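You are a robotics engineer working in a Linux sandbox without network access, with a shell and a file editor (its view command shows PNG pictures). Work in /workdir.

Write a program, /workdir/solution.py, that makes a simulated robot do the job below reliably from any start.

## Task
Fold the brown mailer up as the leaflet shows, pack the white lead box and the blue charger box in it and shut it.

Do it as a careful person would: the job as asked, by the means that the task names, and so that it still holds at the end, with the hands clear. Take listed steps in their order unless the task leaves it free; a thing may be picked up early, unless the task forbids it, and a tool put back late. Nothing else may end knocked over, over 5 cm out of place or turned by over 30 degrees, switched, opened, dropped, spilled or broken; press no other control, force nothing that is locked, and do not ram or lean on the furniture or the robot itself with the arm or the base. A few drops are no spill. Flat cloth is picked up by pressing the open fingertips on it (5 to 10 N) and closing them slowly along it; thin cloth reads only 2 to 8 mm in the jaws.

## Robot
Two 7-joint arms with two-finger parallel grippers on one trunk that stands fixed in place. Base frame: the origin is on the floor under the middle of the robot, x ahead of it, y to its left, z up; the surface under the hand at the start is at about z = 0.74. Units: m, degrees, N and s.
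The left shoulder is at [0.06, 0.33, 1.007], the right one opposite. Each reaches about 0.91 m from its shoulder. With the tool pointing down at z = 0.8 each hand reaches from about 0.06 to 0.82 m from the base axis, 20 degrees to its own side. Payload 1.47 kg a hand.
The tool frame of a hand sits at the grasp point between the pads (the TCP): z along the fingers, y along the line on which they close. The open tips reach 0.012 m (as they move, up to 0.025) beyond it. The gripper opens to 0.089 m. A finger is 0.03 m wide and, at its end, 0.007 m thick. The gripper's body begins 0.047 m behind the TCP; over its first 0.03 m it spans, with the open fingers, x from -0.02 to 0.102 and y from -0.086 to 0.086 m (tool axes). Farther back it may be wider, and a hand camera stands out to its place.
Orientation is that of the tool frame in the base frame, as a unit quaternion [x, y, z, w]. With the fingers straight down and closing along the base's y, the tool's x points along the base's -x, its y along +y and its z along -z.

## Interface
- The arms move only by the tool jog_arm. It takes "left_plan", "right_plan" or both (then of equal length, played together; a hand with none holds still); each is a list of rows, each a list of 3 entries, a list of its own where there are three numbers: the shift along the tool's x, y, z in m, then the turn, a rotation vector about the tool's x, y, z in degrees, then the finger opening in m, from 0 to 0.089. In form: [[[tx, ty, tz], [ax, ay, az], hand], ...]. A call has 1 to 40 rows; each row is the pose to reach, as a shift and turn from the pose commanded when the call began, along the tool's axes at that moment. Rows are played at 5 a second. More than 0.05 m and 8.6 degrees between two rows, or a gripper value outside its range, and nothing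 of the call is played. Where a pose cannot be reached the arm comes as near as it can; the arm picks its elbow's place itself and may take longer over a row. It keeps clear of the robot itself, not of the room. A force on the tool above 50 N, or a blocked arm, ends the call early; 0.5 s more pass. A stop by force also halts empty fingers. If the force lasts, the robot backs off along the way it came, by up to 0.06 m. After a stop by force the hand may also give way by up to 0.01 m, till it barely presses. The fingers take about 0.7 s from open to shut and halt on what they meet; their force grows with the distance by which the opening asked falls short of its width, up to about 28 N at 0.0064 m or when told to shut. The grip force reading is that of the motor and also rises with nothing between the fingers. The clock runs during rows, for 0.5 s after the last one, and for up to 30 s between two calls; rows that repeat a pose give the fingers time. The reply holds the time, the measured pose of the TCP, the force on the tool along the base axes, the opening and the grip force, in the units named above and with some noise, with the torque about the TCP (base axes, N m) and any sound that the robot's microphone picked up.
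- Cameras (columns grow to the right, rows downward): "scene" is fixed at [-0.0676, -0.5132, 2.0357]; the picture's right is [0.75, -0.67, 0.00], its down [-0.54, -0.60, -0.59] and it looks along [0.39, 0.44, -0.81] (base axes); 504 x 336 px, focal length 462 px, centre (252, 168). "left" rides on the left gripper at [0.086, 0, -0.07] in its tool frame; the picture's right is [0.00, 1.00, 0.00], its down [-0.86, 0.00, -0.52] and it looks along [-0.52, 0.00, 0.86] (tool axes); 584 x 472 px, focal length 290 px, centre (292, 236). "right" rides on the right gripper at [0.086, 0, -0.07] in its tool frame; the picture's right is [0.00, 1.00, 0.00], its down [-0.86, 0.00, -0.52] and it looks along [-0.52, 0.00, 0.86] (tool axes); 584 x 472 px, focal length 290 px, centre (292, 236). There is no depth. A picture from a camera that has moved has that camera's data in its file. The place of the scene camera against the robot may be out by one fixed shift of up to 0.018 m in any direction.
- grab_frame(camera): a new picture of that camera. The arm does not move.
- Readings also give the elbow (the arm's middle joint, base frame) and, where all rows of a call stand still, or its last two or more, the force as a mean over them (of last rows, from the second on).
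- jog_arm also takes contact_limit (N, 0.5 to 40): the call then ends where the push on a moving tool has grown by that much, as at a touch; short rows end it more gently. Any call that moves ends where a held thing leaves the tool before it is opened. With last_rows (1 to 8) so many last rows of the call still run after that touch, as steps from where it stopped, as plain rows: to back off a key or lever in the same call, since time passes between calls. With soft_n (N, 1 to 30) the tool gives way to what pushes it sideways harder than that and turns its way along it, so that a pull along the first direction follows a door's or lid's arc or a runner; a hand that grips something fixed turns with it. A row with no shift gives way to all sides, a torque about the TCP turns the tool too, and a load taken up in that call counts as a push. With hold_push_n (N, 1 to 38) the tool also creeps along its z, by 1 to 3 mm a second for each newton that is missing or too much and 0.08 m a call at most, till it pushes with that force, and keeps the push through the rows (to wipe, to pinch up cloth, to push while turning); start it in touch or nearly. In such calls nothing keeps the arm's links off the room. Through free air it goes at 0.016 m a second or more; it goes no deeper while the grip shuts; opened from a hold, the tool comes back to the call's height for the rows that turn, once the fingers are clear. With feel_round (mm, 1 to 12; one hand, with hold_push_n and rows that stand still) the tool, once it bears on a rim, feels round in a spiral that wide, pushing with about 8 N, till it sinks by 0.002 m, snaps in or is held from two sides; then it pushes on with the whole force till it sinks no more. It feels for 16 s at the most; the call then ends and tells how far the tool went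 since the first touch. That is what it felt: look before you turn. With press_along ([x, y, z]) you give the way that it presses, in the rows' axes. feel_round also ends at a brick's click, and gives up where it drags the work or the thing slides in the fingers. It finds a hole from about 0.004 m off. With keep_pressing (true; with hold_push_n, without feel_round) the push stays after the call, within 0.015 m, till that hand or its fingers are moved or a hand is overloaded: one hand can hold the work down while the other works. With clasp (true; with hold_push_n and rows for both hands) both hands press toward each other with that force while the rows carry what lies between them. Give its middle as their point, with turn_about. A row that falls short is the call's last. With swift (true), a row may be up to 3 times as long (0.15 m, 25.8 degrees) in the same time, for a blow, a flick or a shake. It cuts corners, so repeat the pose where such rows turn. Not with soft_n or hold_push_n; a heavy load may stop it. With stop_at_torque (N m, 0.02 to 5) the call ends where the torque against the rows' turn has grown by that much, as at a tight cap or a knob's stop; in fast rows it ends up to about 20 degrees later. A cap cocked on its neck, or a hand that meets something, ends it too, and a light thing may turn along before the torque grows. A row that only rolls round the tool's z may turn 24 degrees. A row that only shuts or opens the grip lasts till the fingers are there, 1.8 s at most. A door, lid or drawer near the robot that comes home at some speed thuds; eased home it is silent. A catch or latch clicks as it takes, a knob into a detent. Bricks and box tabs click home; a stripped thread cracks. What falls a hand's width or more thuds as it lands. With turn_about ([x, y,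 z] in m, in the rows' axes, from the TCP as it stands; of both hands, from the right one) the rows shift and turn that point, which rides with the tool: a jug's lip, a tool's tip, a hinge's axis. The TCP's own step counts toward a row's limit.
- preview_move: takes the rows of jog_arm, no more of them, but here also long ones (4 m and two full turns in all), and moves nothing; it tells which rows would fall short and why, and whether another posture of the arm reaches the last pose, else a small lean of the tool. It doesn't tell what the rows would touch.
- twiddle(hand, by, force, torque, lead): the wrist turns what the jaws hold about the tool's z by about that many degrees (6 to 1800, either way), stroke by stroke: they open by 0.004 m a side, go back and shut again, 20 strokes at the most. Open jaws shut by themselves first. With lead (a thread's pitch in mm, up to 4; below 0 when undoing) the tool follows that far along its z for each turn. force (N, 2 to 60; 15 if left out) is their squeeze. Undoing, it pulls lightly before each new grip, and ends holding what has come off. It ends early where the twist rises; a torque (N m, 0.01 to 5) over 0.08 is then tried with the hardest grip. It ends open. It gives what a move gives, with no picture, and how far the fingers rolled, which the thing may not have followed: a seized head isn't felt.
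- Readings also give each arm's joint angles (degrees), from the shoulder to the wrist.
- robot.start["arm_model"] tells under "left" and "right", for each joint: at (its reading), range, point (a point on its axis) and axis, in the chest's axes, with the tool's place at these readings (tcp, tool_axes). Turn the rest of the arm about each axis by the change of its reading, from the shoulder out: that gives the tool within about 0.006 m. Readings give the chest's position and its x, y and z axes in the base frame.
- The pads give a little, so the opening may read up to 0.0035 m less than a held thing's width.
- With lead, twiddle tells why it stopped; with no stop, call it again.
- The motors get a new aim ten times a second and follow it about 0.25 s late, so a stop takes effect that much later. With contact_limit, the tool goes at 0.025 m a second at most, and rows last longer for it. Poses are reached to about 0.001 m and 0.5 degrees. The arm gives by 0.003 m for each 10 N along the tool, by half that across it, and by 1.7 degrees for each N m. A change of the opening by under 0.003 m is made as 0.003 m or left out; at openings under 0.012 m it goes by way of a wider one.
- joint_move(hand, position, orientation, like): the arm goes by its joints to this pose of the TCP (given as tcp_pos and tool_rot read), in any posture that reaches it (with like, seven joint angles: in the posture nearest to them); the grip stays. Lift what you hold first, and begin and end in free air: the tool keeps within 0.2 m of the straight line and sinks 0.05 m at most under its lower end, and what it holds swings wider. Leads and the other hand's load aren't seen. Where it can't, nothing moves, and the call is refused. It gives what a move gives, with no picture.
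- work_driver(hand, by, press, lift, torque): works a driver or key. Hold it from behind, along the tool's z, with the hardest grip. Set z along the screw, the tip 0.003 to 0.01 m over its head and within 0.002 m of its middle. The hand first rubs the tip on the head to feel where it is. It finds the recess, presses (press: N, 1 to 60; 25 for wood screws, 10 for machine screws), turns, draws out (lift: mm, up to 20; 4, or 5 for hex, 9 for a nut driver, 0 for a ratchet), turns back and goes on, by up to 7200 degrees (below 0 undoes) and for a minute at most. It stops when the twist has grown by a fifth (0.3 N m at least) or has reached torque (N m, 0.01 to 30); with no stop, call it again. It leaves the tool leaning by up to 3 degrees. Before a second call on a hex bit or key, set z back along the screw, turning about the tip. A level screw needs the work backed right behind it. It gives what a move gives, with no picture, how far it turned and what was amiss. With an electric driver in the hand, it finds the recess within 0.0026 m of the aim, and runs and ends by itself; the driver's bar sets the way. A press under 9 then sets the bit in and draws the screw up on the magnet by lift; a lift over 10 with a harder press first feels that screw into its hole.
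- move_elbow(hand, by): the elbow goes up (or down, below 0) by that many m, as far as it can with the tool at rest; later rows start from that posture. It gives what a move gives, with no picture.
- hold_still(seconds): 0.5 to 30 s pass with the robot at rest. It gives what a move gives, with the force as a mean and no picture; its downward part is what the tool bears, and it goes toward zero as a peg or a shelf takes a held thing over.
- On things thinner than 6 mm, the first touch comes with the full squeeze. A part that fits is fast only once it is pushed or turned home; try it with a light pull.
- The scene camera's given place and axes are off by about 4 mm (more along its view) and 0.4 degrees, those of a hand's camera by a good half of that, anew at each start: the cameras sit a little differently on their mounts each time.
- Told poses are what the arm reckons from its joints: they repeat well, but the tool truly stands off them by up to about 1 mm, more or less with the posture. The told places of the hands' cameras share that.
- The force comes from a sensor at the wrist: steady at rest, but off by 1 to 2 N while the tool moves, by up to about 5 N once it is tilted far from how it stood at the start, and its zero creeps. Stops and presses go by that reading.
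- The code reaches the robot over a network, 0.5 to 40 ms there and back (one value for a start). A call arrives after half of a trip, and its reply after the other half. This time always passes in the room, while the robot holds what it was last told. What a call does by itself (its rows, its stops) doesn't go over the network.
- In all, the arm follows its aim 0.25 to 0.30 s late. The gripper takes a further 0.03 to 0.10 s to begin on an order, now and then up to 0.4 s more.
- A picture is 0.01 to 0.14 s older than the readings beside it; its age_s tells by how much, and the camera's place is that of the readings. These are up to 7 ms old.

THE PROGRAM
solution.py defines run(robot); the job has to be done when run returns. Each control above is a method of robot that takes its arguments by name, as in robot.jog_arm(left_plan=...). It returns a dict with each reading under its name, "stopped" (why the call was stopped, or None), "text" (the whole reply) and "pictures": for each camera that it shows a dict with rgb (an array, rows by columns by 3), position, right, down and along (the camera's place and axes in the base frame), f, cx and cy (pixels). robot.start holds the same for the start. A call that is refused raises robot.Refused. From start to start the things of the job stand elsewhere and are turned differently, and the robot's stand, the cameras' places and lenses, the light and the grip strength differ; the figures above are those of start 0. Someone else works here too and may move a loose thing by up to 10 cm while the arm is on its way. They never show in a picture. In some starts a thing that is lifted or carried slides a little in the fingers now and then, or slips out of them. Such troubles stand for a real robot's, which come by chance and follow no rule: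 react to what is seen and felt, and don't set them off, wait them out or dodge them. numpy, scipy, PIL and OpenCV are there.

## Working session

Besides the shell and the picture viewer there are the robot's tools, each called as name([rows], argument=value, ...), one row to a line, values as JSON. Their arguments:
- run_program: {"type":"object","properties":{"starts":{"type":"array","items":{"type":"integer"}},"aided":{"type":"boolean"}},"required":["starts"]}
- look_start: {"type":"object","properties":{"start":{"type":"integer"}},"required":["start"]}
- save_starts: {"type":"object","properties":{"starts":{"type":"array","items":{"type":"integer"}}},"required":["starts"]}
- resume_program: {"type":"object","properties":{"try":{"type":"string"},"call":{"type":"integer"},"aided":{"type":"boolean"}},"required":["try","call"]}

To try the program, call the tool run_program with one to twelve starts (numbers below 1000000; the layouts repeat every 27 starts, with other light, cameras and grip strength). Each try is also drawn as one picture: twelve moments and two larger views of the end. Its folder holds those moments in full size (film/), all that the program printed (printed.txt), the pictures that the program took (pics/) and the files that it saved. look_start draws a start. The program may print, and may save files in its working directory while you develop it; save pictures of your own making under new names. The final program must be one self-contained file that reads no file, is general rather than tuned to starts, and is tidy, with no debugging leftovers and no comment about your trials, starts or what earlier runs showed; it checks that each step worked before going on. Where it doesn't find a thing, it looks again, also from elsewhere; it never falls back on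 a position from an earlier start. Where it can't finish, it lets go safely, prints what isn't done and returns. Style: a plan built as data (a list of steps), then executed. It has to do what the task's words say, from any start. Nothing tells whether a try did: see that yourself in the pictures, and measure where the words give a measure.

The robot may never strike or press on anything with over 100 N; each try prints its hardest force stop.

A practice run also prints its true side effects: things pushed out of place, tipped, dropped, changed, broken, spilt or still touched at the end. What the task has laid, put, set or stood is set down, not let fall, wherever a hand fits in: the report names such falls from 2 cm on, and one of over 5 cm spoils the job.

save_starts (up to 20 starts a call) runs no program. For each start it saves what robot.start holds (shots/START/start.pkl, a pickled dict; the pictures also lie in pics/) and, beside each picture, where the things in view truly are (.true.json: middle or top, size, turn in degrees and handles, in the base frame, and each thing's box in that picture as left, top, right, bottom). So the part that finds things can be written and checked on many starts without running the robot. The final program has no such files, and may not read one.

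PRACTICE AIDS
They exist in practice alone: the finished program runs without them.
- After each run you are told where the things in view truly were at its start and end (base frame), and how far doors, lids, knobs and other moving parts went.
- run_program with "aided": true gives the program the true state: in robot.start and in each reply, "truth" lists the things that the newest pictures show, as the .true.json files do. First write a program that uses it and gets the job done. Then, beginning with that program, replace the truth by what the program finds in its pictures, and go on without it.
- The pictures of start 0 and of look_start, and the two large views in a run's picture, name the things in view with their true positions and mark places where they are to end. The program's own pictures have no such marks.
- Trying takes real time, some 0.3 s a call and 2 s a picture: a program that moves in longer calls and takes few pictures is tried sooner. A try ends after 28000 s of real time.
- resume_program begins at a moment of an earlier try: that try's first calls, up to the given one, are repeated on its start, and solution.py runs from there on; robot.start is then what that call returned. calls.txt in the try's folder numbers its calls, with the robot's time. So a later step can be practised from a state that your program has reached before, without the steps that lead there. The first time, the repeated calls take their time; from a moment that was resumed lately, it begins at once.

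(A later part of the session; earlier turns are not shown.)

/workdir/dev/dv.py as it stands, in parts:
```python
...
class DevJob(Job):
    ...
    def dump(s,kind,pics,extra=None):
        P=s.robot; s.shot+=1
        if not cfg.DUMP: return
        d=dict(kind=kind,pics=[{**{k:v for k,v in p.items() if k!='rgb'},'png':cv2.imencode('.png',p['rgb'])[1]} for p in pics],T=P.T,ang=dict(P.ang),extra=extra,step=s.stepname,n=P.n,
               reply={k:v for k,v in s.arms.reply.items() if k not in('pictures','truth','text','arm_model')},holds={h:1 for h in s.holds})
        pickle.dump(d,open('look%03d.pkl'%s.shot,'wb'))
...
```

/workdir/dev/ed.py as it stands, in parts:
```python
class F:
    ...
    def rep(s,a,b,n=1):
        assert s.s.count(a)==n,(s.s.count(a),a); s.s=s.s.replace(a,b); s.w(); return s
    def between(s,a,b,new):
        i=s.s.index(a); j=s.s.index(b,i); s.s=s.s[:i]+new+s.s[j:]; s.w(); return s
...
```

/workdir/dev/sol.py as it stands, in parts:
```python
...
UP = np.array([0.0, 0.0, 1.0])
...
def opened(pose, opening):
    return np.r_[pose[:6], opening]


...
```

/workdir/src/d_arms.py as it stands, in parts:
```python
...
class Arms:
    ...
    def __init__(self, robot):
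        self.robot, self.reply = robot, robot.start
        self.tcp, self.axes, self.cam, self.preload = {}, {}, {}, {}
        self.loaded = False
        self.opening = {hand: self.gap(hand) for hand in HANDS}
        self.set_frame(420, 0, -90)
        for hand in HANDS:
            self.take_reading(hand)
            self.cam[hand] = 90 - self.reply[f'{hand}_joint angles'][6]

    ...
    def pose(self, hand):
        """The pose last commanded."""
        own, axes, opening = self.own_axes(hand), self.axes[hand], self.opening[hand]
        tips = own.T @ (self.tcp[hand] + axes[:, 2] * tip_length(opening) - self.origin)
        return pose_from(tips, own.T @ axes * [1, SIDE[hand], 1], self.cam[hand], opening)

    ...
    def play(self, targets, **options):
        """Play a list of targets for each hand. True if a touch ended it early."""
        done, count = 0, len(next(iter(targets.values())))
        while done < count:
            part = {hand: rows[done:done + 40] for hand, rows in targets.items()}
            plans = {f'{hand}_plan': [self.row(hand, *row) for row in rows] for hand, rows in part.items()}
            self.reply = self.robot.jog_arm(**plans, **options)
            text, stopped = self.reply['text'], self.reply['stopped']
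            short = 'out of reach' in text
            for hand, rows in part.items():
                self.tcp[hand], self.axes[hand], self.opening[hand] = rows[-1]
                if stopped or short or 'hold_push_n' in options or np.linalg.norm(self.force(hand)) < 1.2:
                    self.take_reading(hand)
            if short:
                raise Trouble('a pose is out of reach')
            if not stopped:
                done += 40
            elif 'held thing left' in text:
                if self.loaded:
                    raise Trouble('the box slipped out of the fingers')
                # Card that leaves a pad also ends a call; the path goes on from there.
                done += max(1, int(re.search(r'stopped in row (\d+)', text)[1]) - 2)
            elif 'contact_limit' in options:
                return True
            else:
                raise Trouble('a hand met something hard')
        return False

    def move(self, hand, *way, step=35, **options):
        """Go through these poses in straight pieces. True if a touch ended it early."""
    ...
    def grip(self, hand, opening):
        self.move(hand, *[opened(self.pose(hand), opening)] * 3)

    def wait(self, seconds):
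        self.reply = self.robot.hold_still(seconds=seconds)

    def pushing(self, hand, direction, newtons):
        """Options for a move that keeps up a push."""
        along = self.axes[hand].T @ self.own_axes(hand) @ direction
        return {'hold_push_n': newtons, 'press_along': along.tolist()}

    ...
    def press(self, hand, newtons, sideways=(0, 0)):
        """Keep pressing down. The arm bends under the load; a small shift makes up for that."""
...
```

```bash
cd /workdir && cat src/e_job.py
```

```text
# ------------------------------------------------------------------ the job

SET_TIME = 5
SURVEYS = pose_at((230, 40, 300), cam=180), pose_at((330, 40, 300), cam=0)
SIDE_VIEW = pose_at((190, -50, 240), 10, -3, -20)
FRONT_VIEW = pose_at((70, -50, 250), 0, -22, 270)
LOOK_INSIDE = pose_at((0, -25, 170), cam=270)

# A hold presses on a surface at the height z, pinches a wall, or bears on the top edges of the ears.
Hold = namedtuple('Hold', 'kind pose newtons z sideways', defaults=(0, 0, (0, 0)))
BASE_BEHIND_FRONT = Hold('press', pose_at((0, 35, 0), 25, 10, 150), 30, sideways=(0, -3))
BASE_BEFORE_BACK = Hold('press', pose_at((40, -5, 0), 20, 0, 180), 25)
SIDE_PANEL = Hold('press', pose_at((205, 0, 0), 10, 0, 0, 70), 20)
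BASE = Hold('press', pose_at((40, 0, 0), 18, 0, 0), 25)
RIM = Hold('press', pose_at((104, 10, 66), 28, 0, 0), 20, z=60)
WALL = Hold('pinch', pose_at((94, -25, 45), 0, -18, 270, 34))
EARS = Hold('bear', draw_ears_path(-15), z=70)

# A box's grip is given about its own middle, with its length along u; the slot is its v in the mailer.
Box = namedtuple('Box', 'name hand size grip width slot drop')
BLUE_BOX = Box('blue charger box', 'right', (80, 48, 22), pose_at((0, -8, 9), 0, -18, 270, 89), 80, 31, 0)
WHITE_BOX = Box('white lead box', 'left', (115, 44, 19), pose_at((0, 0, 9), 0, 0, 0, 70), 44, -19, 14.5)


class Job:
    def __init__(self, robot):
        self.robot, self.arms, self.eyes = robot, Arms(robot), Eyes()
        self.holds, self.site = {}, None

    # ---- looking

    def snap(self, hand):
        return self.robot.grab_frame(camera=hand)['pictures'][hand]

    def survey(self):
        """Look over the whole bench with both hands."""
        arms, pictures = self.arms, []
        arms.set_frame(420, 0, -90)
        for hand in sorted(HANDS, key=lambda hand: SIDE[hand] * arms.tcp[hand][1]):
            for pose in SURVEYS:
                arms.jump(hand, pose)
                pictures.append(self.snap(hand))
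        self.see_all(pictures)
        if self.site is None:
            x = self.eyes.place[0]
            self.site = np.array([np.clip(400, self.outline(self.eyes.place)[:, 0].min() + 70, x - 20), 0, -90])

    def look(self, hand, creases=()):
        """Measure where the mailer is, and how far these creases are bent."""
        self.arms.travel(hand, FRONT_VIEW if self.arms.pose(hand)[5] > 170 else SIDE_VIEW)
        self.see_card([self.snap(hand)], creases)
        self.arms.set_frame(*self.eyes.place)

    def outline(self, place):
        """Points along the panels of the flat blank when it lies at this place."""
        points = np.vstack([np.linspace(panel.outline, np.roll(panel.outline, 1, 0), 8).reshape(-1, 2)
                            for panel in PANELS.values()])
        return points @ turn(UP, place[2])[:2, :2].T + place[:2]

    # ---- holding

    def let_go(self, hand):
        arms, hold = self.arms, self.holds.pop(hand, None)
        if hold:
            if hold.kind == 'pinch':
                arms.grip(hand, hold.pose[6])
            arms.rise(hand, max(30, 110 - arms.pose(hand)[2]))
        if np.linalg.norm((arms.pose(hand) - STATION)[[0, 1, 2, 6]]) > 15:
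            arms.to_station(hand)

    def take(self, hand, hold):
        arms = self.arms
        arms.travel(hand, hold.pose, 130 if hold.z else 110)
        self.holds[hand] = hold
        if hold.kind == 'press':
            arms.touch_down(hand, hold.pose, hold.z)
            arms.press(hand, hold.newtons, hold.sideways)
        elif hold.kind == 'bear':
            arms.move(hand, hold.pose, *trace(draw_ears_path, -15, 0, step=5), *trace(draw_ears_path, 0, 11, step=1.5))
        elif arms.move(hand, hold.pose, step=5, contact_limit=6):
            raise Trouble('the fingers landed on the wall instead of beside it')
        else:
            arms.grip(hand, 0)

    def hold(self, hand, hold):
        """Hold the mailer with this hand, then find its place with the other."""
        if self.holds.get(hand) is hold:
            return
        if hand in self.holds:
            self.let_go(hand)
        self.let_go(OTHER[hand])
        self.take(hand, hold)
        before = self.eyes.place
        self.look(OTHER[hand])
        if np.linalg.norm((self.eyes.place - before) * [1, 1, 2]) > 15:
            raise Trouble('the mailer has been moved')

    # ---- the boxes

    def box_pose(self, box, place):
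        """The grip for a box lying at this place, with the camera turned the way the wrist allows."""
        hand, arms = box.hand, self.arms
        u, v, _ = arms.own_axes(hand).T @ (np.r_[place[:2], BENCH_Z] - arms.origin)
        angle = SIDE[hand] * (place[2] - bearing(*arms.frame[:2, 0]))
        middle = np.clip(box.grip[5], 30, 165) - box.grip[5]
        return carried(box.grip, u, v, middle + wrap(angle - middle, 180))

    def pick(self, box):
        arms, hand = self.arms, box.hand
        for _ in range(4):
            aimed = self.eyes.boxes[box.name]
            pose = self.box_pose(box, aimed)
            arms.travel(hand, pose, 90)
            self.see_box(box, self.snap(hand))
            if np.linalg.norm((self.eyes.boxes[box.name] - aimed)[:2]) < 20:
                break
        pose = self.box_pose(box, self.eyes.boxes[box.name])
        arms.move(hand, moved(pose, z=30))
        if arms.move(hand, pose, step=4, contact_limit=4):
            raise Trouble(f'the fingers landed on the {box.name}')
        arms.grip(hand, box.width - 3.5)
        arms.loaded = True
        arms.move(hand, moved(arms.pose(hand), z=15), step=8)
        if arms.reply[f'{hand}_finger_force'] < 4:
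            raise Trouble(f'the {box.name} is not in the fingers')

    def put_down(self, box, pose, opening):
        arms, hand = self.arms, box.hand
        arms.move(hand, opened(moved(pose, z=-6 * (pose[2] < 20)), box.width - 3.5), step=2, contact_limit=2)
        if arms.pose(hand)[2] > pose[2] + 12:
            raise Trouble(f'the {box.name} caught on something')
        arms.loaded = False
        arms.grip(hand, opening)
        arms.move(hand, moved(arms.pose(hand), z=30), step=10)
        arms.rise(hand, 70)

    def in_the_way(self, box, place):
        """Whether a box at this place would be met by the sliding blank or by the folding hands."""
        length, width, _ = box.size
        swept = np.vstack([self.outline(at) for at in np.linspace(self.eyes.place, self.site, 12)]
                          + [grid(range(-70, 140, 10), range(-290, 291, 10)) + self.site[:2]])
        local = (swept - place[:2]) @ turn(UP, place[2])[:2, :2]
        return distance_to(rectangle(-length / 2, length / 2, -width / 2, width / 2), local).min() < 20

    def move_aside(self, box):
        arms, hand = self.arms, box.hand
        if not self.in_the_way(box, self.eyes.boxes[box.name]):
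            return
        spots = [np.array([self.site[0] + 50, -SIDE[hand] * y, 0]) for y in range(345, 560, 15)]
        spot = next((spot for spot in spots if not self.in_the_way(box, spot)), spots[-1])
        arms.set_frame(*self.site)
        self.pick(box)
        pose = opened(self.box_pose(box, spot), box.width - 3.5)
        arms.move(hand, moved(pose, z=15), step=25)
        self.put_down(box, pose, box.grip[6])
        self.eyes.boxes[box.name] = spot
        self.see_box(box, self.snap(hand))
        self.let_go(hand)
        if self.in_the_way(box, self.eyes.boxes[box.name]):
            raise Trouble(f'the {box.name} is still in the way')

    def pack(self, box):
        """Lower a box into the middle of the free floor, and ease it into its slot."""
        arms, hand = self.arms, box.hand
        if hand in self.holds:
            self.let_go(hand)
        self.let_go(OTHER[hand])
        self.look(hand)
        self.pick(box)
        slot = opened(moved(box.grip, v=box.slot, z=2 * HALF_CARD + box.drop), box.width - 3.5)
        entry = moved(slot, v=-7 * (box.slot > 0))
        now = arms.pose(hand)
        beside = np.r_[240, entry[1] - 10, now[2], entry[3:]]
        above = moved(entry, z=box.grip[2] + 82 - entry[2])
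        arms.move(hand, np.r_[now[:3], beside[3:5], min(beside[5], 250), beside[6]], beside,
                  np.r_[190, beside[1], above[2:]], moved(above, v=-10), above, step=25)
        if arms.move(hand, moved(entry, z=8), step=5, contact_limit=5) and arms.pose(hand)[2] > entry[2] + 20:
            raise Trouble(f'the {box.name} caught on a wall')
        arms.move(hand, np.r_[slot[:2], arms.pose(hand)[2:]], step=2, contact_limit=3)
        self.put_down(box, np.r_[arms.pose(hand)[:2], slot[2:]], box.width + 5)
        arms.grip(hand, 0)
        arms.travel(hand, LOOK_INSIDE)
        self.see_box(box, self.snap(hand), 2 * HALF_CARD)

    # ---- sliding the blank

    def square_up(self):
        """Slide the blank under two fingertips until it lies square before the robot."""
        arms, tip = self.arms, pose_at((110, 0, 0), cam=0)
        for _ in range(8):
            place = self.eyes.place
            way = np.r_[self.site[:2] - place[:2], wrap(self.site[2] - place[2])]
            if np.linalg.norm(way[:2]) < 12 and abs(way[2]) < 3:
                return
            way *= min(1, 40 / max(abs(way[2]), 1))
            start = np.r_[place[:2], -90 - way[2] / 2]
            arms.set_frame(*start)
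            for hand in HANDS:
                arms.travel(hand, tip, 60)
                arms.move(hand, moved(tip, z=12))
            arms.play({hand: [arms.target(hand, moved(tip, z=z)) for z in (9, 6, 4, 2, 1, 1)] for hand in HANDS})
            rows = {hand: [] for hand in HANDS}
            for phase in np.linspace(0, 180, int(max(np.linalg.norm(way[:2]) / 8, abs(way[2]) / 3)) + 3)[1:]:
                arms.set_frame(*start + way * (1 - cos(phase)) / 2)
                for hand in HANDS:
                    rows[hand].append(arms.target(hand, tip))
            arms.play(rows, hold_push_n=7)
            arms.play({hand: [arms.target(hand, moved(tip, z=z)) for z in (10, 50)] for hand in HANDS})
            self.eyes.place = place + 0.9 * way
            arms.set_frame(*self.site)
            arms.to_station('left')
            self.look('right')
        raise Trouble('the blank does not slide into place')

    # ---- folding

    def rub_up(self, hand, path, edge, newtons, rubbed, goal, step, via=110):
        """Press a pad against the edge of a flat flap and raise it by friction, then by its underside."""
        arms, inward, start = self.arms, -heading(edge.outward), path(0, -8)
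        arms.travel(hand, start, via)
        floor = max(arms.touch_down(hand, start), -2)
        pressed = resting(path(0, 2.5), floor - 1.2)
        arms.move(hand, resting(start, floor - 0.5))
        arms.move(hand, pressed, step=2)
        arms.move(hand, *[pressed] * 8, **arms.pushing(hand, inward, newtons))
        off = (arms.pose(hand) - path(0))[:3]
        arms.move(hand, *[moved(pose, *off) for pose in trace(path, 0, rubbed, step=step)],
                  **arms.pushing(hand, inward, newtons))
        off = (arms.pose(hand) - path(rubbed))[:3]
        arms.move(hand, *trace(lambda angle: moved(path(angle), *off * ramp(angle - rubbed, [0, 30], [1, 0])),
                               rubbed, goal))

    def fold_front(self, hand):
        arms = self.arms
        self.rub_up(hand, front_path, FRONT_EDGE, 8, 39, 134, 3, via=60)
        arms.wait(SET_TIME)
        clear = opened(moved(front_path(78), v=-10), 50)
        arms.move(hand, *trace(front_path, 134, 78, step=15), clear, moved(clear, z=40))

    def lift_back(self, hand):
        arms = self.arms
        self.rub_up(hand, back_path, WING_EDGE, 8, 39, 86, 1)
        arms.wait(SET_TIME)
        arms.move(hand, *trace(lambda angle: back_path(angle, 0, 14, 66), 86, 26, step=6))
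        arms.move(hand, moved(arms.pose(hand), u=70, v=15, z=20))

    def fold_back(self, hand):
        arms, path = self.arms, lambda angle, overlap=0: back_path(angle, overlap, 14, 66)
        _, v, z = on_card(self.eyes.angles, f'wing {hand}', SIDE[hand] * 110, 224)
        start = max(15, bearing(v - 59, z) - 10)
        arms.travel(hand, moved(path(start, -8), u=70), 130)
        arms.move(hand, moved(path(start, -8), u=70), path(start, -8), *trace(path, start, 142))
        arms.wait(SET_TIME)
        arms.move(hand, *trace(lambda angle: back_path(angle, opening=66), 142, 66, step=6))
        arms.move(hand, moved(arms.pose(hand), u=90, z=30))

    def fold_ears(self, hand):
        arms = self.arms
        for wall in ('back', 'front'):
            if self.eyes.angles[f'{wall} ear {hand}'] < 75:
                path = partial(ear_path, wall)
                entry = moved(path(-15), u=40 * (wall == 'back'))
                arms.travel(hand, entry, 150 if wall == 'back' else 110)
                arms.move(hand, entry, path(-15), *trace(path, -15, 155, step=10))
                arms.wait(SET_TIME)
                arms.move(hand, *trace(path, 155, 70, step=12), moved(path(70), u=15))

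    def raise_side(self, hand):
        arms = self.arms
        if on_card(self.eyes.angles, f'inner {hand}', SIDE[hand] * 235, 0)[2] < 16:
            self.rub_up(hand, side_path, SIDE_EDGE, 7, 27, 55, 2)
            arms.wait(3)
            arms.move(hand, *trace(side_path, 55, 20, step=5), side_path(20, -8))
        else:
            arms.travel(hand, side_path(20, -8))
        arms.move(hand, side_path(20, -8, 16), *trace(lambda angle: side_path(angle, 0, 16), 15, 65, step=5),
                  *trace(raise_path, (0, 60), (45, 40), (92, 40), (92, 55), step=5))
        arms.wait(SET_TIME)
        clear = moved(raise_path(55, 30), u=20)
        arms.move(hand, *trace(raise_path, (92, 55), (55, 30), step=6), moved(clear, z=5), moved(clear, z=50))

    def roll_side(self, hand):
        """Roll the inner wall over the ears and press its tabs home."""
        arms = self.arms
        entry = moved(roll_path(50, 25), u=15)
        arms.travel(hand, moved(entry, u=10, z=60))
        arms.move(hand, entry, *trace(roll_path, (50, 25), (91, 45), (91, 75), step=6),
                  *trace(roll_path, (90, 75), (90, 180), step=3))
        arms.move(hand, moved(arms.pose(hand), z=-14), step=2, contact_limit=5)
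        arms.grip(hand, 0)
        arms.press(hand, 30)
        arms.wait(1)
        arms.move(hand, *[opened(arms.pose(hand), 13)] * 8, **arms.pushing(hand, -UP, 30))
        arms.grip(hand, 28)
        arms.rise(hand, 90)

    def fold_wing(self, hand):
        arms = self.arms
        arms.travel(hand, pose_at((200, 0, 140), cam=225))
        arms.move(hand, moved(wing_path(-18), u=60), wing_path(-18), *trace(wing_path, -18, 163, step=8))
        arms.wait(SET_TIME)
        arms.move(hand, *trace(wing_path, 163, 70, step=12), moved(wing_path(70), u=40), pose_at((200, 0, 190), cam=225))

    def fold_tuck(self, hand):
        arms, start = self.arms, max(0, self.eyes.angles['tuck'])
        outside = pose_at((260, 20, 200), cam=0, opening=44)
        arms.to_station(hand, 0)
        arms.move(hand, outside, moved(tuck_path(start, 44), u=60, z=20), tuck_path(start, 44))
        arms.grip(hand, 0)
        arms.move(hand, *trace(tuck_path, start, 95))
        arms.wait(SET_TIME)
        arms.move(hand, *trace(tuck_path, 95, 55, step=6))
        arms.grip(hand, 30)
        arms.move(hand, moved(tuck_path(55, 30), u=60, z=10), outside)

    def shut_lid(self, hand):
        """Bring the lid over with the tuck curled in, let the tuck go inside the front wall, and press."""
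        arms, start, corner = self.arms, lid_path(-6, 32, 89), lid_and_tuck_path(68, 102)
        arms.to_station(hand, start[5])
        arms.move(hand, moved(start, u=200, v=10, z=20), moved(start, v=10, z=20), start)
        arms.move(hand, *trace(lid_path, (-6, 32, 89), (0, 32, 89), (52, 12, 89), step=3),
                  *trace(lid_and_tuck_path, (52, 32), (52, 113), (60, 109), (68, 102), step=3),
                  *trace(lid_path, (68, corner[4], corner[6]), (68, -10, 70)),
                  *trace(lid_path, (68, -10, 70), (89, -10, 70), step=2))
        arms.move(hand, *[arms.pose(hand)] * 12, **arms.pushing(hand, -UP, 15))
        arms.wait(3)
        arms.rise(hand, 70)

    def recover(self):
        """Free both hands and find everything again."""
        arms = self.arms
        for hand in HANDS:
            arms.take_reading(hand)
            arms.loaded = False
            if hand not in self.holds:
                arms.grip(hand, min(89, arms.opening[hand] + 20))
            self.let_go(hand)


# ------------------------------------------------------------------ the plan

# In a folding step `hand` works while the other one takes `hold`; `goal` is the range each crease must end in.
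Step = namedtuple('Step', 'name action arguments hold goal', defaults=((), None, {}))
SQUARE = 80, 100


def locked(side):
    return {f'outer {side}': SQUARE, f'top {side}': (60, 120), f'inner {side}': (60, 120)}


PLAN = [
    Step('find the mailer and the boxes', Job.survey),
    Step('make room on the right', Job.move_aside, (BLUE_BOX,)),
    Step('make room on the left', Job.move_aside, (WHITE_BOX,)),
    Step('lay the blank square', Job.square_up),
    Step('raise the front wall', Job.fold_front, ('right',), BASE_BEHIND_FRONT, {'front': (55, 100)}),
    Step('lift the back wall', Job.lift_back, ('right',), BASE_BEFORE_BACK, {'back': (18, 100)}),
    Step('raise the back wall', Job.fold_back, ('right',), SIDE_PANEL, {'back': (52, 100)}),
    *[Step(f'turn in the {side} ears', Job.fold_ears, (side,), BASE,
           {f'{wall} ear {side}': (70, 110) for wall in ('back', 'front')}) for side in ('right', 'left')],
    Step('raise the left side', Job.raise_side, ('left',), BASE, {'outer left': (35, 100)}),
    Step('roll the left inner wall in', Job.roll_side, ('left',), EARS, locked('left')),
    Step('raise the right side', Job.raise_side, ('right',), WALL, {'outer right': (35, 100)}),
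    Step('roll the right inner wall in', Job.roll_side, ('right',), WALL, locked('right')),
    Step('pack the blue charger box', Job.pack, (BLUE_BOX,)),
    Step('pack the white lead box', Job.pack, (WHITE_BOX,)),
    Step('turn in the right wing', Job.fold_wing, ('right',), WALL, {'wing right': (85, 115)}),
    Step('turn in the left wing', Job.fold_wing, ('left',), WALL, {'wing left': (85, 115)}),
    Step('crease the tuck', Job.fold_tuck, ('left',), WALL, {'tuck': (40, 100)}),
    Step('shut the lid', Job.shut_lid, ('left',), RIM, {'lid': (85, 100), 'tuck': (70, 110)}),
]
TRIES = 3


def attempt(job, step):
    """Do a step once; raises Trouble unless the cameras then show its goal."""
    if step.hold:
        job.hold(OTHER[step.arguments[0]], step.hold)
    step.action(job, *step.arguments)
    if step.goal:
        job.look(step.arguments[0], step.goal)
    for crease, (least, most) in step.goal.items():
        if not least <= job.eyes.angles[crease] <= most:
            raise Trouble(f'the {crease} crease stands at {job.eyes.angles[crease]:.0f} degrees')


def execute(job, plan):
    for index, step in enumerate(plan):
        for _ in range(TRIES):
            try:
                attempt(job, step)
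                break
            except (Trouble, job.robot.Refused) as trouble:
                print(f'Could not {step.name}: {trouble}')
                job.recover()
        else:
            print('Not done:', '; '.join(left.name for left in plan[index:]))
            return
    for hand in HANDS:
        job.let_go(hand)
    print('The mailer is packed and shut.')


def run(robot):
    execute(Job(robot), PLAN)
```

```bash
cd /workdir && cat dev/dv.py && cat dev/cfg.py && cat build.py && cat solution.py && cat dev/S dev/L dev/ed.py
```

```text
"""dev wrapper: logging proxy, truth-based looks, state saving for resume"""
import sol, pickle, json, os, time, traceback, builtins, numpy as np, cv2
from sol import *
import cfg
np.set_printoptions(precision=1,suppress=True,linewidth=200)
_log=open('log.txt','a')
def log(*a): _log.write(' '.join(str(x) for x in a)+'\n'); _log.flush()
def say(*a): log('##',*a); builtins.print(*a) if cfg.PRINT else 0
sol.print=lambda *a:(log('## !!',*a),builtins.print(*a))
NAME={'front wall':'front','back wall':'back','lid':'lid','tuck flap':'tuck'}
for s_ in HANDS:
    for a_,b_ in (('front ear','front ear'),('back ear','back ear'),('outer wall','outer'),('wall top','top'),('inner wall','inner'),('lid wing','wing')): NAME[f'{s_} {a_}']=f'{b_} {s_}'
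def short(k): w=k.split(); return k if len(w)==1 else (w[0][0]+'ear' if len(w)==3 else w[0])+w[-1][0].upper()
class Proxy:
    def __init__(s,robot):
        s.r=robot; s.start=robot.start; s.Refused=robot.Refused; s.n=0; s.T={}; s.ang=dict.fromkeys(CREASES,0.); s.said=dict(s.ang); s.job=None; s.note(robot.start); s.pl=None; s.bp={}
    def note(s,r):
        for t in r.get('truth',[]) or []:
            n=t['name'].replace('brown mailer ',''); s.T[n]=t
            if 'now' in t: s.ang[NAME[n]]=t['now']
    def place(s,n='brown mailer'): t=s.T[n]; return np.array([t['centre'][0]*1000,t['centre'][1]*1000,t['yaw']])
    def __getattr__(s,name):
        f=getattr(s.r,name)
        def g(**kw):
            s.n+=1
            try: r=f(**kw)
            except Exception as e: log(s.n,name,'REFUSED',e); raise
            s.note(r); A=s.job.arms; m=''
            if name=='grab_frame': return r
            for h in HANDS:
                F=A.own_axes(h).T@r[h+'_contact_force']
                if h+'_plan' in kw or kw.get('hand')==h:
                    R=Rotation.from_quat(r[h+'_tool_rot']).as_matrix(); o=r[h+'_opening']*1000
                    p=A.own_axes(h).T@(np.array(r[h+'_tcp_pos'])*1000+R[:,2]*tip_length(min(o,89))-A.origin)
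                    m+=f" {h[0]}{p} F{F.round()} o{o:.0f} j{[round(r[h+'_joint angles'][i]) for i in (0,2,6)]}"
                elif np.linalg.norm(F)>2: m+=f" |{h[0]}F{F.round()}"
            odd=[l[:140] for l in r['text'].split('\n') if not l.startswith(('left_','right_','time','chest','left joints','right joints','truth','stops so far')) and 'changed by as much' not in l and l.strip()]
            ch={k:v for k,v in s.ang.items() if abs(v-s.said[k])>cfg.TOL}; s.said.update(ch)
            m+=''.join(f' {short(k)}={v:.0f}' for k,v in ch.items())
            if 'brown mailer' in s.T:
                p=np.r_[s.place(),s.T['brown mailer'].get('tilt',0)]
                if s.pl is None or abs(p-s.pl).max()>1.5: m+=f' AT{p.round()}'; s.pl=p
            for b in ('blue charger box','white lead box'):
                if b in s.T:
                    p=np.r_[s.place(b),s.T[b]['centre'][2]*1000-740,s.T[b].get('tilt',0)]
                    if b not in s.bp or abs(p-s.bp[b]).max()>1.5: m+=f' {b[:4]}{p.round()}'; s.bp[b]=p
            log(s.n,'t%.0f'%r['time'],name[:4] if name!='jog_arm' else '',m,'STOP' if r['stopped'] else '',odd or '')
            return r
        return g
class DevJob(Job):
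    shot=0
    def snap(s,hand):
        return Job.snap(s,hand)
    def dump(s,kind,pics,extra=None):
        P=s.robot; s.shot+=1
        if not cfg.DUMP: return
        d=dict(kind=kind,pics=[{**{k:v for k,v in p.items() if k!='rgb'},'png':cv2.imencode('.png',p['rgb'])[1]} for p in pics],T=P.T,ang=dict(P.ang),extra=extra,step=s.stepname,n=P.n,
               reply={k:v for k,v in s.arms.reply.items() if k not in('pictures','truth','text','arm_model')},holds={h:1 for h in s.holds})
        pickle.dump(d,open('look%03d.pkl'%s.shot,'wb'))
    def see_all(s,pics):
        P=s.robot; s.dump('all',pics); s.eyes.place=P.place()
        for b in (BLUE_BOX,WHITE_BOX): s.eyes.boxes[b.name]=P.place(b.name)
    def see_card(s,pics,creases):
        P=s.robot; s.dump('card',pics,list(creases)); s.eyes.place=P.place(); s.eyes.angles=dict(P.ang)
    def see_box(s,box,pic,z=0):
        P=s.robot; s.dump('box',[pic],(box.name,z)); s.eyes.boxes[box.name]=P.place(box.name); log('   box',P.T[box.name])
def run(robot):
    P=Proxy(robot); job=DevJob(P); P.job=job; plan=PLAN
    if cfg.RESUME:
        st=pickle.load(open(cfg.RESUME,'rb')); job.arms.__dict__.update(st['arms']); job.eyes.__dict__.update(st['eyes']); job.site=st['site']
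        job.holds={h:getattr(sol,n) for h,n in st['holds'].items()}; P.n=st['n']; P.T={**st['T'],**P.T}; P.ang=st['ang']; P.said=dict(P.ang); plan=PLAN[cfg.FROM:]
    if cfg.UNTIL: plan=plan[:cfg.UNTIL-(len(PLAN)-len(plan))]
    real=sol.attempt; sol.TRIES=cfg.TRIES
    def attempt(job,step):
        i=[x.name for x in PLAN].index(step.name); job.stepname=step.name
        st=dict(i=i,n=P.n,T=P.T,ang=P.ang,site=job.site,eyes=job.eyes.__dict__,arms={k:v for k,v in job.arms.__dict__.items() if k not in('robot','reply')},
                holds={h:[n for n in dir(sol) if getattr(sol,n) is v][0] for h,v in job.holds.items()})
        if not os.path.exists('st%02d.pkl'%i): pickle.dump(st,open('st%02d.pkl'%i,'wb'))
        before=dict(P.ang); n=P.n; log('== step',i,step.name,'from call',n)
        try: real(job,step)
        finally: say(i,step.name,'@%d t%.0f'%(n,job.arms.reply['time']),P.place().round() if 'brown mailer' in P.T else '',' '.join(f'{short(k)}={v:.0f}' for k,v in P.ang.items() if abs(v-before[k])>2.5))
    sol.attempt=attempt
    try:
        if hasattr(cfg,'go'): cfg.go(job,P,log)
        else: sol.execute(job,plan)
    except Exception: log(traceback.format_exc()); raise
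RESUME='/workdir/runs/060_start0/st12.pkl'; FROM=10; UNTIL=13; TRIES=1; DUMP=True; PRINT=False
TOL=0.9
import glob,sys
out='\n\n\n'.join(open(f).read().strip('\n') for f in sorted(glob.glob('/workdir/src/*.py')))+'\n'
open('/workdir/dev/sol.py','w').write(out)
if 'final' in sys.argv: open('/workdir/solution.py','w').write(out)
else: open('/workdir/solution.py','w').write("import sys; sys.path.insert(0,'/workdir/dev')\nfrom dv import run\n")
import sys; sys.path.insert(0,'/workdir/dev')
from dv import run
#!/bin/bash
# step summaries of the last N runs
for d in $(ls -d /workdir/runs/*/ | sort -V | tail -${1:-1}); do echo $d; grep '^##\|Error\|REFUSED' $d/log.txt | cut -c4-${2:-170}; done
#!/bin/bash
d=$(ls -dt /workdir/runs/*/ | head -1); echo $d; cat $d/log.txt
class F:
    def __init__(s,p): s.p='/workdir/'+p; s.s=open(s.p).read()
    def rep(s,a,b,n=1):
        assert s.s.count(a)==n,(s.s.count(a),a); s.s=s.s.replace(a,b); s.w(); return s
    def between(s,a,b,new):
        i=s.s.index(a); j=s.s.index(b,i); s.s=s.s[:i]+new+s.s[j:]; s.w(); return s
    def w(s): open(s.p,'w').write(s.s)
```

```bash
cd /workdir && dev/L | cut -c1-220; ls runs/064_start0 runs/064_start0/pics | head -40; tail -5 runs/064_start0/calls.txt
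```

```text
/workdir/runs/064_start0/
== step 10 roll the left inner wall in from call 311
312 t609   r[ 39.3   1.7 106.5] F[ 0. -0.  0.] o0 j[20, 13, 103] AT[420.  -3. -91.   0.] blue[ 471. -343.  180.   11.    0.] whit[563. 469. 119.   9.   0.]  
313 t612   r[289.8   0.  170.5] F[-0. -0.  0.] o0 j[4, 2, 96]  
314 t613   l[290.    0.3 169.6] F[ 0.  1. -0.] o0 j[5, 1, 95]  
315 t615   r[100.2  -0.4 127.5] F[0. 0. 0.] o89 j[13, 19, 123]  
316 t620   r[99.2  2.3 61.4] F[-1.  0.  6.] o60 j[14, 19, 126] front=87 back=81 lid=2 bearR=86 wingR=-0  
317 t621   l[189.6 -51.2 240. ] F[ 0.  1. -0.] o0 j[10, 7, 120] |rF[-0. -0.  6.]  
319 t623   l[290.5  -0.4 170. ] F[1. 1. 0.] o0 j[2, 4, 114] |rF[ 1. -0.  6.]  
320 t629 join  l[289.7   0.8 170.4] F[ 0.  1. -0.] o0 j[16, -8, -141] |rF[-0. -0.  6.]  
321 t631   l[232.1  18.9 165.3] F[ 1.  0. -1.] o68 j[16, 0, -152] |rF[0. 0. 6.]  
322 t640   l[83.5 20.9 25.6] F[1. 2. 2.] o32 j[29, -3, -74] |rF[ 0. -1.  6.] back=82 fearL=90 bearL=92 outerL=90 topL=74 innerL=81  
323 t642   l[94.3 20.  23.6] F[-2.  2. -0.] o13 j[30, 0, -82] |rF[-1. -1.  5.] bearL=90 topL=70 innerL=106 fearR=85 bearR=84 AT[420.  -1. -91.   0.]  
324 t644   l[95.4 20.  22.1] F[-0.  1. -0.] o12 j[30, 0, -80] |rF[ 0. -1.  4.] front=86 topL=68 innerL=109 fearR=84 bearR=83 STOP 
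325 t645   l[96.3 20.7 21.7] F[ 3.  1. -1.] o9 j[30, 0, -82] |rF[ 1. -1.  4.] innerL=112  
326 t648   l[95.9 21.2 20.2] F[ 3.  3. 31.] o9 j[31, -1, -75] |rF[ 0. -1.  3.] topL=69 AT[422.  -2. -91.   0.]  
327 t649   l[95.9 21.2 20.1] F[ 0. -0. 30.] o9 j[31, -2, -74] |rF[ 1. -1.  3.] innerL=111  
328 t650 hold  |lF[ 0. -1. 30.] |rF[ 0. -1.  3.] topL=70  
329 t653   l[95.4 17.4 13.7] F[-4.  2. 27.] o13 j[30, -1, -81] |rF[ 0. -1.  3.] back=84 topL=84 innerL=96  ['heard: click, click']
330 t655   l[95.6 17.3 13.7] F[-4. -0. 30.] o28 j[30, -1, -81] |rF[-0. -2.  3.] topL=87 innerL=92  
331 t657   l[ 94.5  17.7 103.8] F[ 0.  0. -1.] o28 j[30, 4, -112] |rF[ 0. -1.  3.] lid=-1  
332 t659   l[ 69.8 -50.3 250.1] F[ 0.  1. -0.] o0 j[41, 6, -125] |rF[ 0. -0.  3.]  
## 10 roll the left inner wall in @311 t659 [422.  -1. -91.] front=87 back=84 lid=-1 fearL=90 bearL=90 outerL=90 topL=87 innerL=92
== step 11 raise the right side from call 333
334 t660   r[101.6  -1.1 113.4] F[-0. -0.  0.] o62 j[14, 19, 123] front=87 back=87 lid=3 AT[428.  -5. -87.   0.]  
335 t662   r[290.8  -0.1 168.8] F[-0. -0. -0.] o0 j[3, 3, 96]  
336 t664   l[ 94.4 -26.2 108.9] F[ 0.  0. -0.] o34 j[37, 2, -124]  
337 t667   l[ 93.4 -23.7  45.6] F[ 0.  1. -0.] o34 j[33, 2, -111]  
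338 t669   l[ 93.3 -23.6  45.4] F[-0.  1. -0.] o10 j[33, 2, -111] lid=4 innerL=94 AT[421.  -3. -91.   0.]  
339 t670   r[189.1 -50.  240.9] F[ 0. -0. -0.] o0 j[6, 10, 120]  
341 t672   r[290.7   0.  169.6] F[-0. -0.  0.] o0 j[-2, 8, 114]  
342 t675 join  r[290.2  -0.1 169.7] F[-0. -0.  0.] o0 j[6, 0, 7]  
343 t676   r[220.8   0.1 110. ] F[-0. -0. -0.] o44 j[11, 2, 6]  
344 t677   r[221.3  -0.   33.9] F[0. 0. 0.] o44 j[12, 2, 2]  
345 t679   r[221.2  -0.1  12.8] F[0. 0. 0.] o44 j[12, 2, 2]  
346 t681   r[221.4   0.2   3.5] F[0. 0. 1.] o44 j[12, 2, 1] STOP 
347 t682   r[221.3   0.1   3.6] F[ 0. -2.  3.] o44 j[12, 3, 0]  
348 t684   r[211.    0.2   3.5] F[ 1. -0.  2.] o44 j[13, 3, 2]  
349 t686   |lF[3. 0. 0.] r[208.1   0.5   3.4] F[ 6. -1.  4.] o46 j[14, 3, 3] AT[422.   0. -91.   0.]  
350 t689   |lF[ 6. -0.  0.] r[200.9  -0.1  35.8] F[5. 0. 1.] o45 j[11, 3, -10] outerR=2 topR=12 innerR=12  
351 t692   |lF[ 5. -0.  0.] r[186.3   0.1  66.2] F[ 4. -1.  2.] o45 j[10, 2, -19] outerR=5 topR=28 innerR=15  
352 t695 hold  |lF[ 4. -0.  0.] |rF[ 4. -0.  1.]  
353 t697   r[215.1  -0.4  31.1] F[ 0. -0.  0.] o44 j[11, 3, -7] outerR=0 topR=12 innerR=0 AT[422.  -2. -91.   0.]  
354 t704   |lF[ 2.  0. -0.] r[ 34.1   0.8 109.4] F[ 2. -0.  1.] o44 j[18, 14, -4] topR=43 innerR=12  
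355 t710 hold  |rF[ 1. -0.  2.]  
356 t712   r[143.5   0.5 166.5] F[ 0. -0.  0.] o44 j[10, 7, -2] topR=22 innerR=1  
357 t714   r[289.3   0.1 169.7] F[-0. -0.  0.] o0 j[-1, 7, 5] fearR=87  
358 t717 join  r[289.8   0.1 170. ] F[0. 0. 0.] o0 j[5, 1, 117]  
359 t719   r[189.7 -50.5 239.4] F[ 0. -0.  0.] o0 j[12, 6, 123]  
## 11 raise the right side @333 t719 [422.  -2. -91.] back=88 lid=4 topR=22
## !! Could not raise the right side: the outer right crease stands at 0 degrees
361 t720   l[ 94.2 -23.9  46. ] F[ 0.  1. -0.] o34 j[33, 2, -111] topL=85  
362 t721   l[ 94.4 -25.1 110. ] F[-0.  1. -1.] o34 j[36, 3, -124]  
363 t723   l[289.8   1.  169.8] F[ 0.  0. -0.] o0 j[26, -18, -139] outerR=49  
364 t725   r[189.8 -50.9 239.8] F[ 0. -0.  0.] o20 j[12, 6, 123]  
365 t726   r[291.1   0.9 170.2] F[-0. -0.  0.] o0 j[3, 2, 116] bearR=85  
## !! Not done: raise the right side; roll the right inner wall in
runs/064_start0:
calls.txt
film
film.png
log.txt
look001.pkl
look002.pkl
look003.pkl
look004.pkl
pics
printed.txt
solution.py
st10.pkl
st11.pkl

runs/064_start0/pics:
367_left.json
367_left.png
383_left.json
383_left.png
390_right.json
390_right.png
412_right.json
412_right.png
361 720.2 s jog_arm
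362 721.2 s jog_arm
363 723.2 s jog_arm
364 724.8 s jog_arm
365 726.3 s jog_arm
```

```bash
cd /workdir && ls runs/060_start0/*.pkl; ls shots/0 shots/0/pics; cat shots/0/pics/000_scene.true.json | head -c 2500; cat dev/mont.py dev/ortho.py
```

```text
runs/060_start0/look001.pkl
runs/060_start0/look002.pkl
runs/060_start0/look003.pkl
runs/060_start0/look004.pkl
runs/060_start0/look005.pkl
runs/060_start0/look006.pkl
runs/060_start0/look007.pkl
runs/060_start0/look008.pkl
runs/060_start0/look009.pkl
runs/060_start0/look010.pkl
runs/060_start0/look011.pkl
runs/060_start0/look012.pkl
runs/060_start0/look013.pkl
runs/060_start0/look014.pkl
runs/060_start0/look015.pkl
runs/060_start0/look016.pkl
runs/060_start0/look017.pkl
runs/060_start0/look018.pkl
runs/060_start0/look019.pkl
runs/060_start0/look020.pkl
runs/060_start0/look021.pkl
runs/060_start0/look022.pkl
runs/060_start0/look023.pkl
runs/060_start0/look024.pkl
runs/060_start0/look025.pkl
runs/060_start0/look026.pkl
runs/060_start0/look027.pkl
runs/060_start0/look028.pkl
runs/060_start0/look029.pkl
runs/060_start0/look030.pkl
runs/060_start0/look031.pkl
runs/060_start0/st00.pkl
runs/060_start0/st01.pkl
runs/060_start0/st02.pkl
runs/060_start0/st03.pkl
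runs/060_start0/st04.pkl
runs/060_start0/st05.pkl
runs/060_start0/st06.pkl
runs/060_start0/st07.pkl
runs/060_start0/st08.pkl
runs/060_start0/st09.pkl
runs/060_start0/st10.pkl
runs/060_start0/st11.pkl
runs/060_start0/st12.pkl
runs/060_start0/st13.pkl
shots/0:
pics
start.pkl

shots/0/pics:
000_left.json
000_left.png
000_left.true.json
000_right.json
000_right.png
000_right.true.json
000_scene.json
000_scene.png
000_scene.true.json
{"time_s": 0.0, "things": [{"name": "brown mailer", "centre": [0.494, 0.072, 0.741], "size": [0.196, 0.118, 0.003], "yaw": -79.0, "tilt": 0, "foot_top_z": [0.74, 0.743], "box": [227, 166, 296, 221]}, {"name": "white lead box", "centre": [0.563, 0.469, 0.749], "size": [0.115, 0.044, 0.019], "yaw": 119.0, "tilt": 0, "foot_top_z": [0.74, 0.759], "box": [186, 104, 219, 123]}, {"name": "brown mailer inside", "top": [0.498, 0.073, 0.743], "size": [0.152, 0.091], "yaw": -79.0}, {"name": "blue charger box", "centre": [0.595, -0.254, 0.751], "size": [0.08, 0.048, 0.022], "yaw": 138.0, "tilt": 0, "foot_top_z": [0.74, 0.762], "box": [343, 230, 373, 248]}, {"name": "brown mailer left inner wall", "centre": [0.455, 0.27, 0.741], "handles": [[0.45, 0.294, 0.741]], "moves": "turns", "axis": [0.98, 0.19, 0.0], "pivot": [0.461, 0.239, 0.741], "now": 0.0, "shut_open": [90.0, 0.0], "box": [197, 149, 231, 178]}, {"name": "brown mailer left wall top", "centre": [0.461, 0.236, 0.741], "moves": "turns", "axis": [0.98, 0.19, 0.0], "pivot": [0.462, 0.232, 0.741], "now": 0.0, "shut_open": [90.0, 0.0], "box": [211, 156, 233, 179]}, {"name": "brown mailer left outer wall", "centre": [0.468, 0.2, 0.741], "moves": "turns", "axis": [0.98, 0.19, 0.0], "pivot": [0.475, 0.168, 0.741], "now": -0.0, "shut_open": [90.0, 0.0], "box": [211, 157, 248, 189]}, {"name": "brown mailer left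 back ear", "centre": [0.559, 0.208, 0.741], "handles": [[0.551, 0.228, 0.741]], "moves": "turns", "axis": [0.98, 0.19, 0.0], "pivot": [0.566, 0.183, 0.741], "now": 0.0, "shut_open": [90.0, 0.0], "box": [238, 150, 260, 166]}, {"name": "brown mailer left front ear", "centre": [0.382, 0.173, 0.741], "handles": [[0.382, 0.195, 0.741]], "moves": "turns", "axis": [0.98, 0.19, 0.0], "pivot": [0.385, 0.147, 0.741], "now": -0.0, "shut_open": [90.0, 0.0], "box": [206, 183, 227, 202]}, {"name": "brown mailer left lid wing", "centre": [0.651, 0.216, 0.741], "handles": [[0.658, 0.242, 0.741]], "moves": "turns", "axis": [0.98, 0.19, 0.0], "pivot": [0.653, 0.192, 0.741], "now": 0.0, "shut_open": [90.0, 0.0], "box": [258, 132, 280, 155]}, {"name": "brown mailer back wall", "centre": [0.584, 0.09, 0.741], "moves": "turns", "axis": [0.19, -0.98, 0.0], "pivot": [0.552, 0.083, 0.741], "now": -0.0, "shut_open": [90.0, 0.0], "box": [249, 154, 306, 195]}, {"name": "brown mailer front wall", "centre": [0.404, 0.054, 0.741], "moves": "turns", "axis": [-0.19, 0.98, 0.0], "pivot": [0.436, 0.061, 0.741], "now": 0.0, "shut_open": [90.0, 0.0],import sys,cv2,numpy as np
def mont(files,out,cols=3,scale=1.0):
    ims=[cv2.imread(f) if isinstance(f,str) else f for f in files]
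    h=max(i.shape[0] for i in ims);w=max(i.shape[1] for i in ims)
    rows=(len(ims)+cols-1)//cols
    M=np.zeros((rows*h,cols*w,3),np.uint8)
    for k,i in enumerate(ims):
        M[(k//cols)*h:(k//cols)*h+i.shape[0],(k%cols)*w:(k%cols)*w+i.shape[1]]=i
    if scale!=1: M=cv2.resize(M,None,fx=scale,fy=scale,interpolation=cv2.INTER_AREA if scale<1 else cv2.INTER_CUBIC)
    cv2.imwrite(out,M)
if __name__=='__main__':
    mont(sys.argv[4:],sys.argv[1],int(sys.argv[2]),float(sys.argv[3]))
import cv2,json,numpy as np
def load(f):
    im=cv2.imread(f); c=json.load(open(f.replace('.png','.json'))); c['bgr']=im; return c
def proj(c,P):
    d=P-np.array(c['position']); z=d@np.array(c['along'])
    return c['cx']+c['f']*(d@np.array(c['right']))/z, c['cy']+c['f']*(d@np.array(c['down']))/z
def ortho(c,ctr,yaw,z,ur=(-.26,.26),vr=(-.15,.32),s=3000):
    u=np.array([np.cos(np.radians(yaw)),np.sin(np.radians(yaw)),0]); v=np.cross([0,0,1],u)
    U,V=np.meshgrid(np.arange(ur[0],ur[1],1/s),np.arange(vr[1],vr[0],-1/s))
    P=np.array([ctr[0],ctr[1],z])+U[...,None]*u+V[...,None]*v
    x,y=proj(c,P)
    return cv2.remap(c['bgr'],x.astype('f4')-.5,y.astype('f4')-.5,cv2.INTER_CUBIC)
```

```bash
cd /workdir && cat > /tmp/e.py <<'EOF'
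import sys; sys.path.insert(0,'/workdir/dev')
from ed import F
f=F('src/d_arms.py')
f.rep("""        self.loaded = False
        self.opening = {""","""        self.loaded, self.clicks = False, 0
        self.opening = {""")
f.rep("""            text, stopped = self.reply['text'], self.reply['stopped']
""","""            text, stopped = self.reply['text'], self.reply['stopped']
            self.listen()
""")
f.rep("""        self.reply = self.robot.hold_still(seconds=seconds)
""","""        self.reply = self.robot.hold_still(seconds=seconds)
        self.listen()

    def listen(self):
        self.clicks += sum(sounds.count('click') for sounds in re.findall('heard:.*', self.reply['text']))
""")
f=F('src/e_job.py')
f.between("""        arms.grip(hand, 0)
        arms.press(hand, 30)
        arms.wait(1)""","""        arms.grip(hand, 28)""","""        arms.clicks = 0
        for _ in range(3):
            arms.grip(hand, 0)
            arms.press(hand, 30)
            arms.wait(1)
            arms.move(hand, *[opened(arms.pose(hand), 13)] * 8, **arms.pushing(hand, -UP, 30))
            if arms.clicks >= 2:
                break
""")
f=F('dev/dv.py')
f.rep("""        P=s.robot; s.dump('card',pics,list(creases));""","""        P=s.robot; pics=pics+[P.grab_frame(camera='scene')['pictures']['scene']]; s.dump('card',pics,list(creases));""")
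f.rep("job.arms.__dict__.update(st['arms']);","job.arms.__dict__.update(st['arms']);")
EOF
python3 /tmp/e.py && python3 build.py && echo "RESUME='/workdir/runs/060_start0/st12.pkl'; FROM=10; UNTIL=0; TRIES=1; DUMP=True; PRINT=False
TOL=1.9" > dev/cfg.py
```

```text
(no output)
```

resume_program(try="060_start0", call=311, aided=true)

```text
start 0: the program ran to its end; ended at 1026 s after 191 calls; force stops 0; side effects: none; picture: runs/065_start0/film.png
truly, at the start (base frame, m): brown mailer middle [0.494, 0.072, 0.741], turned -79.0 degrees; white lead box middle [0.563, 0.469, 0.749], turned 119.0 degrees; brown mailer inside top [0.498, 0.073, 0.743], turned -79.0 degrees; blue charger box middle [0.595, -0.254, 0.751], turned 138.0 degrees; brown mailer left inner wall middle [0.455, 0.27, 0.741], turned to 0.0 degrees (shut 90.0, open 0.0); brown mailer left wall top middle [0.461, 0.236, 0.741], turned to 0.0 degrees (shut 90.0, open 0.0); brown mailer left outer wall middle [0.468, 0.2, 0.741], turned to -0.0 degrees (shut 90.0, open 0.0); brown mailer left back ear middle [0.559, 0.208, 0.741], turned to 0.0 degrees (shut 90.0, open 0.0); brown mailer left front ear middle [0.382, 0.173, 0.741], turned to -0.0 degrees (shut 90.0, open 0.0); brown mailer left lid wing middle [0.651, 0.216, 0.741], turned to 0.0 degrees (shut 90.0, open 0.0); brown mailer back wall middle [0.584, 0.09, 0.741], turned to -0.0 degrees (shut 90.0, open 0.0); brown mailer front wall middle [0.404, 0.054, 0.741], turned to 0.0 degrees (shut 90.0, open 0.0); brown mailer lid middle [0.672, 0.107, 0.741], turned to -0.0 degrees (shut 90.0, open 0.0); brown mailer tuck flap middle [0.756, 0.124, 0.741], turned to -0.0 degrees (shut 90.0, open 0.0); brown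 mailer right back ear middle [0.606, -0.03, 0.741], turned to 0.0 degrees (shut 90.0, open 0.0); brown mailer right outer wall middle [0.519, -0.057, 0.741], turned to -0.0 degrees (shut 90.0, open 0.0)
truly, at the end (base frame, m): brown mailer left wall top middle [0.423, 0.093, 0.807], turned to 85.0 degrees (shut 90.0, open 0.0); brown mailer right wall top middle [0.417, -0.097, 0.806], turned to 91.9 degrees (shut 90.0, open 0.0); brown mailer left outer wall middle [0.423, 0.097, 0.774], turned to 89.6 degrees (shut 90.0, open 0.0); brown mailer right outer wall middle [0.416, -0.1, 0.774], turned to 89.6 degrees (shut 90.0, open 0.0); brown mailer left inner wall middle [0.422, 0.089, 0.775], turned to 94.3 degrees (shut 90.0, open 0.0); brown mailer left lid wing middle [0.423, 0.084, 0.78], turned to 93.5 degrees (shut 90.0, open 0.0); brown mailer right inner wall middle [0.417, -0.093, 0.774], turned to 87.5 degrees (shut 90.0, open 0.0); brown mailer lid middle [0.42, -0.002, 0.804], turned to 91.1 degrees (shut 90.0, open 0.0); brown mailer back wall middle [0.478, -0.004, 0.774], turned to 91.1 degrees (shut 90.0, open 0.0); brown mailer tuck flap middle [0.363, 0.0, 0.773], turned to 88.5 degrees (shut 90.0, open 0.0); brown mailer front wall middle [0.36, 0.0, 0.774], turned to 89.2 degrees (shut 90.0, open 0.0)
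truly, parts that move: brown mailer left inner wall turns from 90 (shut) to 0 (open) degrees: 0 at the start, 0 to 110.5 on the way, 94.3 at the end; brown mailer left wall top turns from 90 (shut) to 0 (open) degrees: 0 at the start, 0 to 87.6 on the way, 85 at the end; brown mailer left outer wall turns from 90 (shut) to 0 (open) degrees: -0 at the start, -0 to 90.4 on the way, 89.6 at the end; brown mailer left back ear turns from 90 (shut) to 0 (open) degrees: 0 at the start, 0 to 92.7 on the way, 89.5 at the end; brown mailer left front ear turns from 90 (shut) to 0 (open) degrees: -0 at the start, -0 to 90 on the way, 89.5 at the end; brown mailer left lid wing turns from 90 (shut) to 0 (open) degrees: 0 at the start, 0 to 160.1 on the way, 93.5 at the end; brown mailer back wall turns from 90 (shut) to 0 (open) degrees: -0 at the start, -0 to 91.2 on the way, 91.1 at the end; brown mailer front wall turns from 90 (shut) to 0 (open) degrees: 0 at the start, 0 to 89.6 on the way, 89.2 at the end
The mailer is packed and shut.
```

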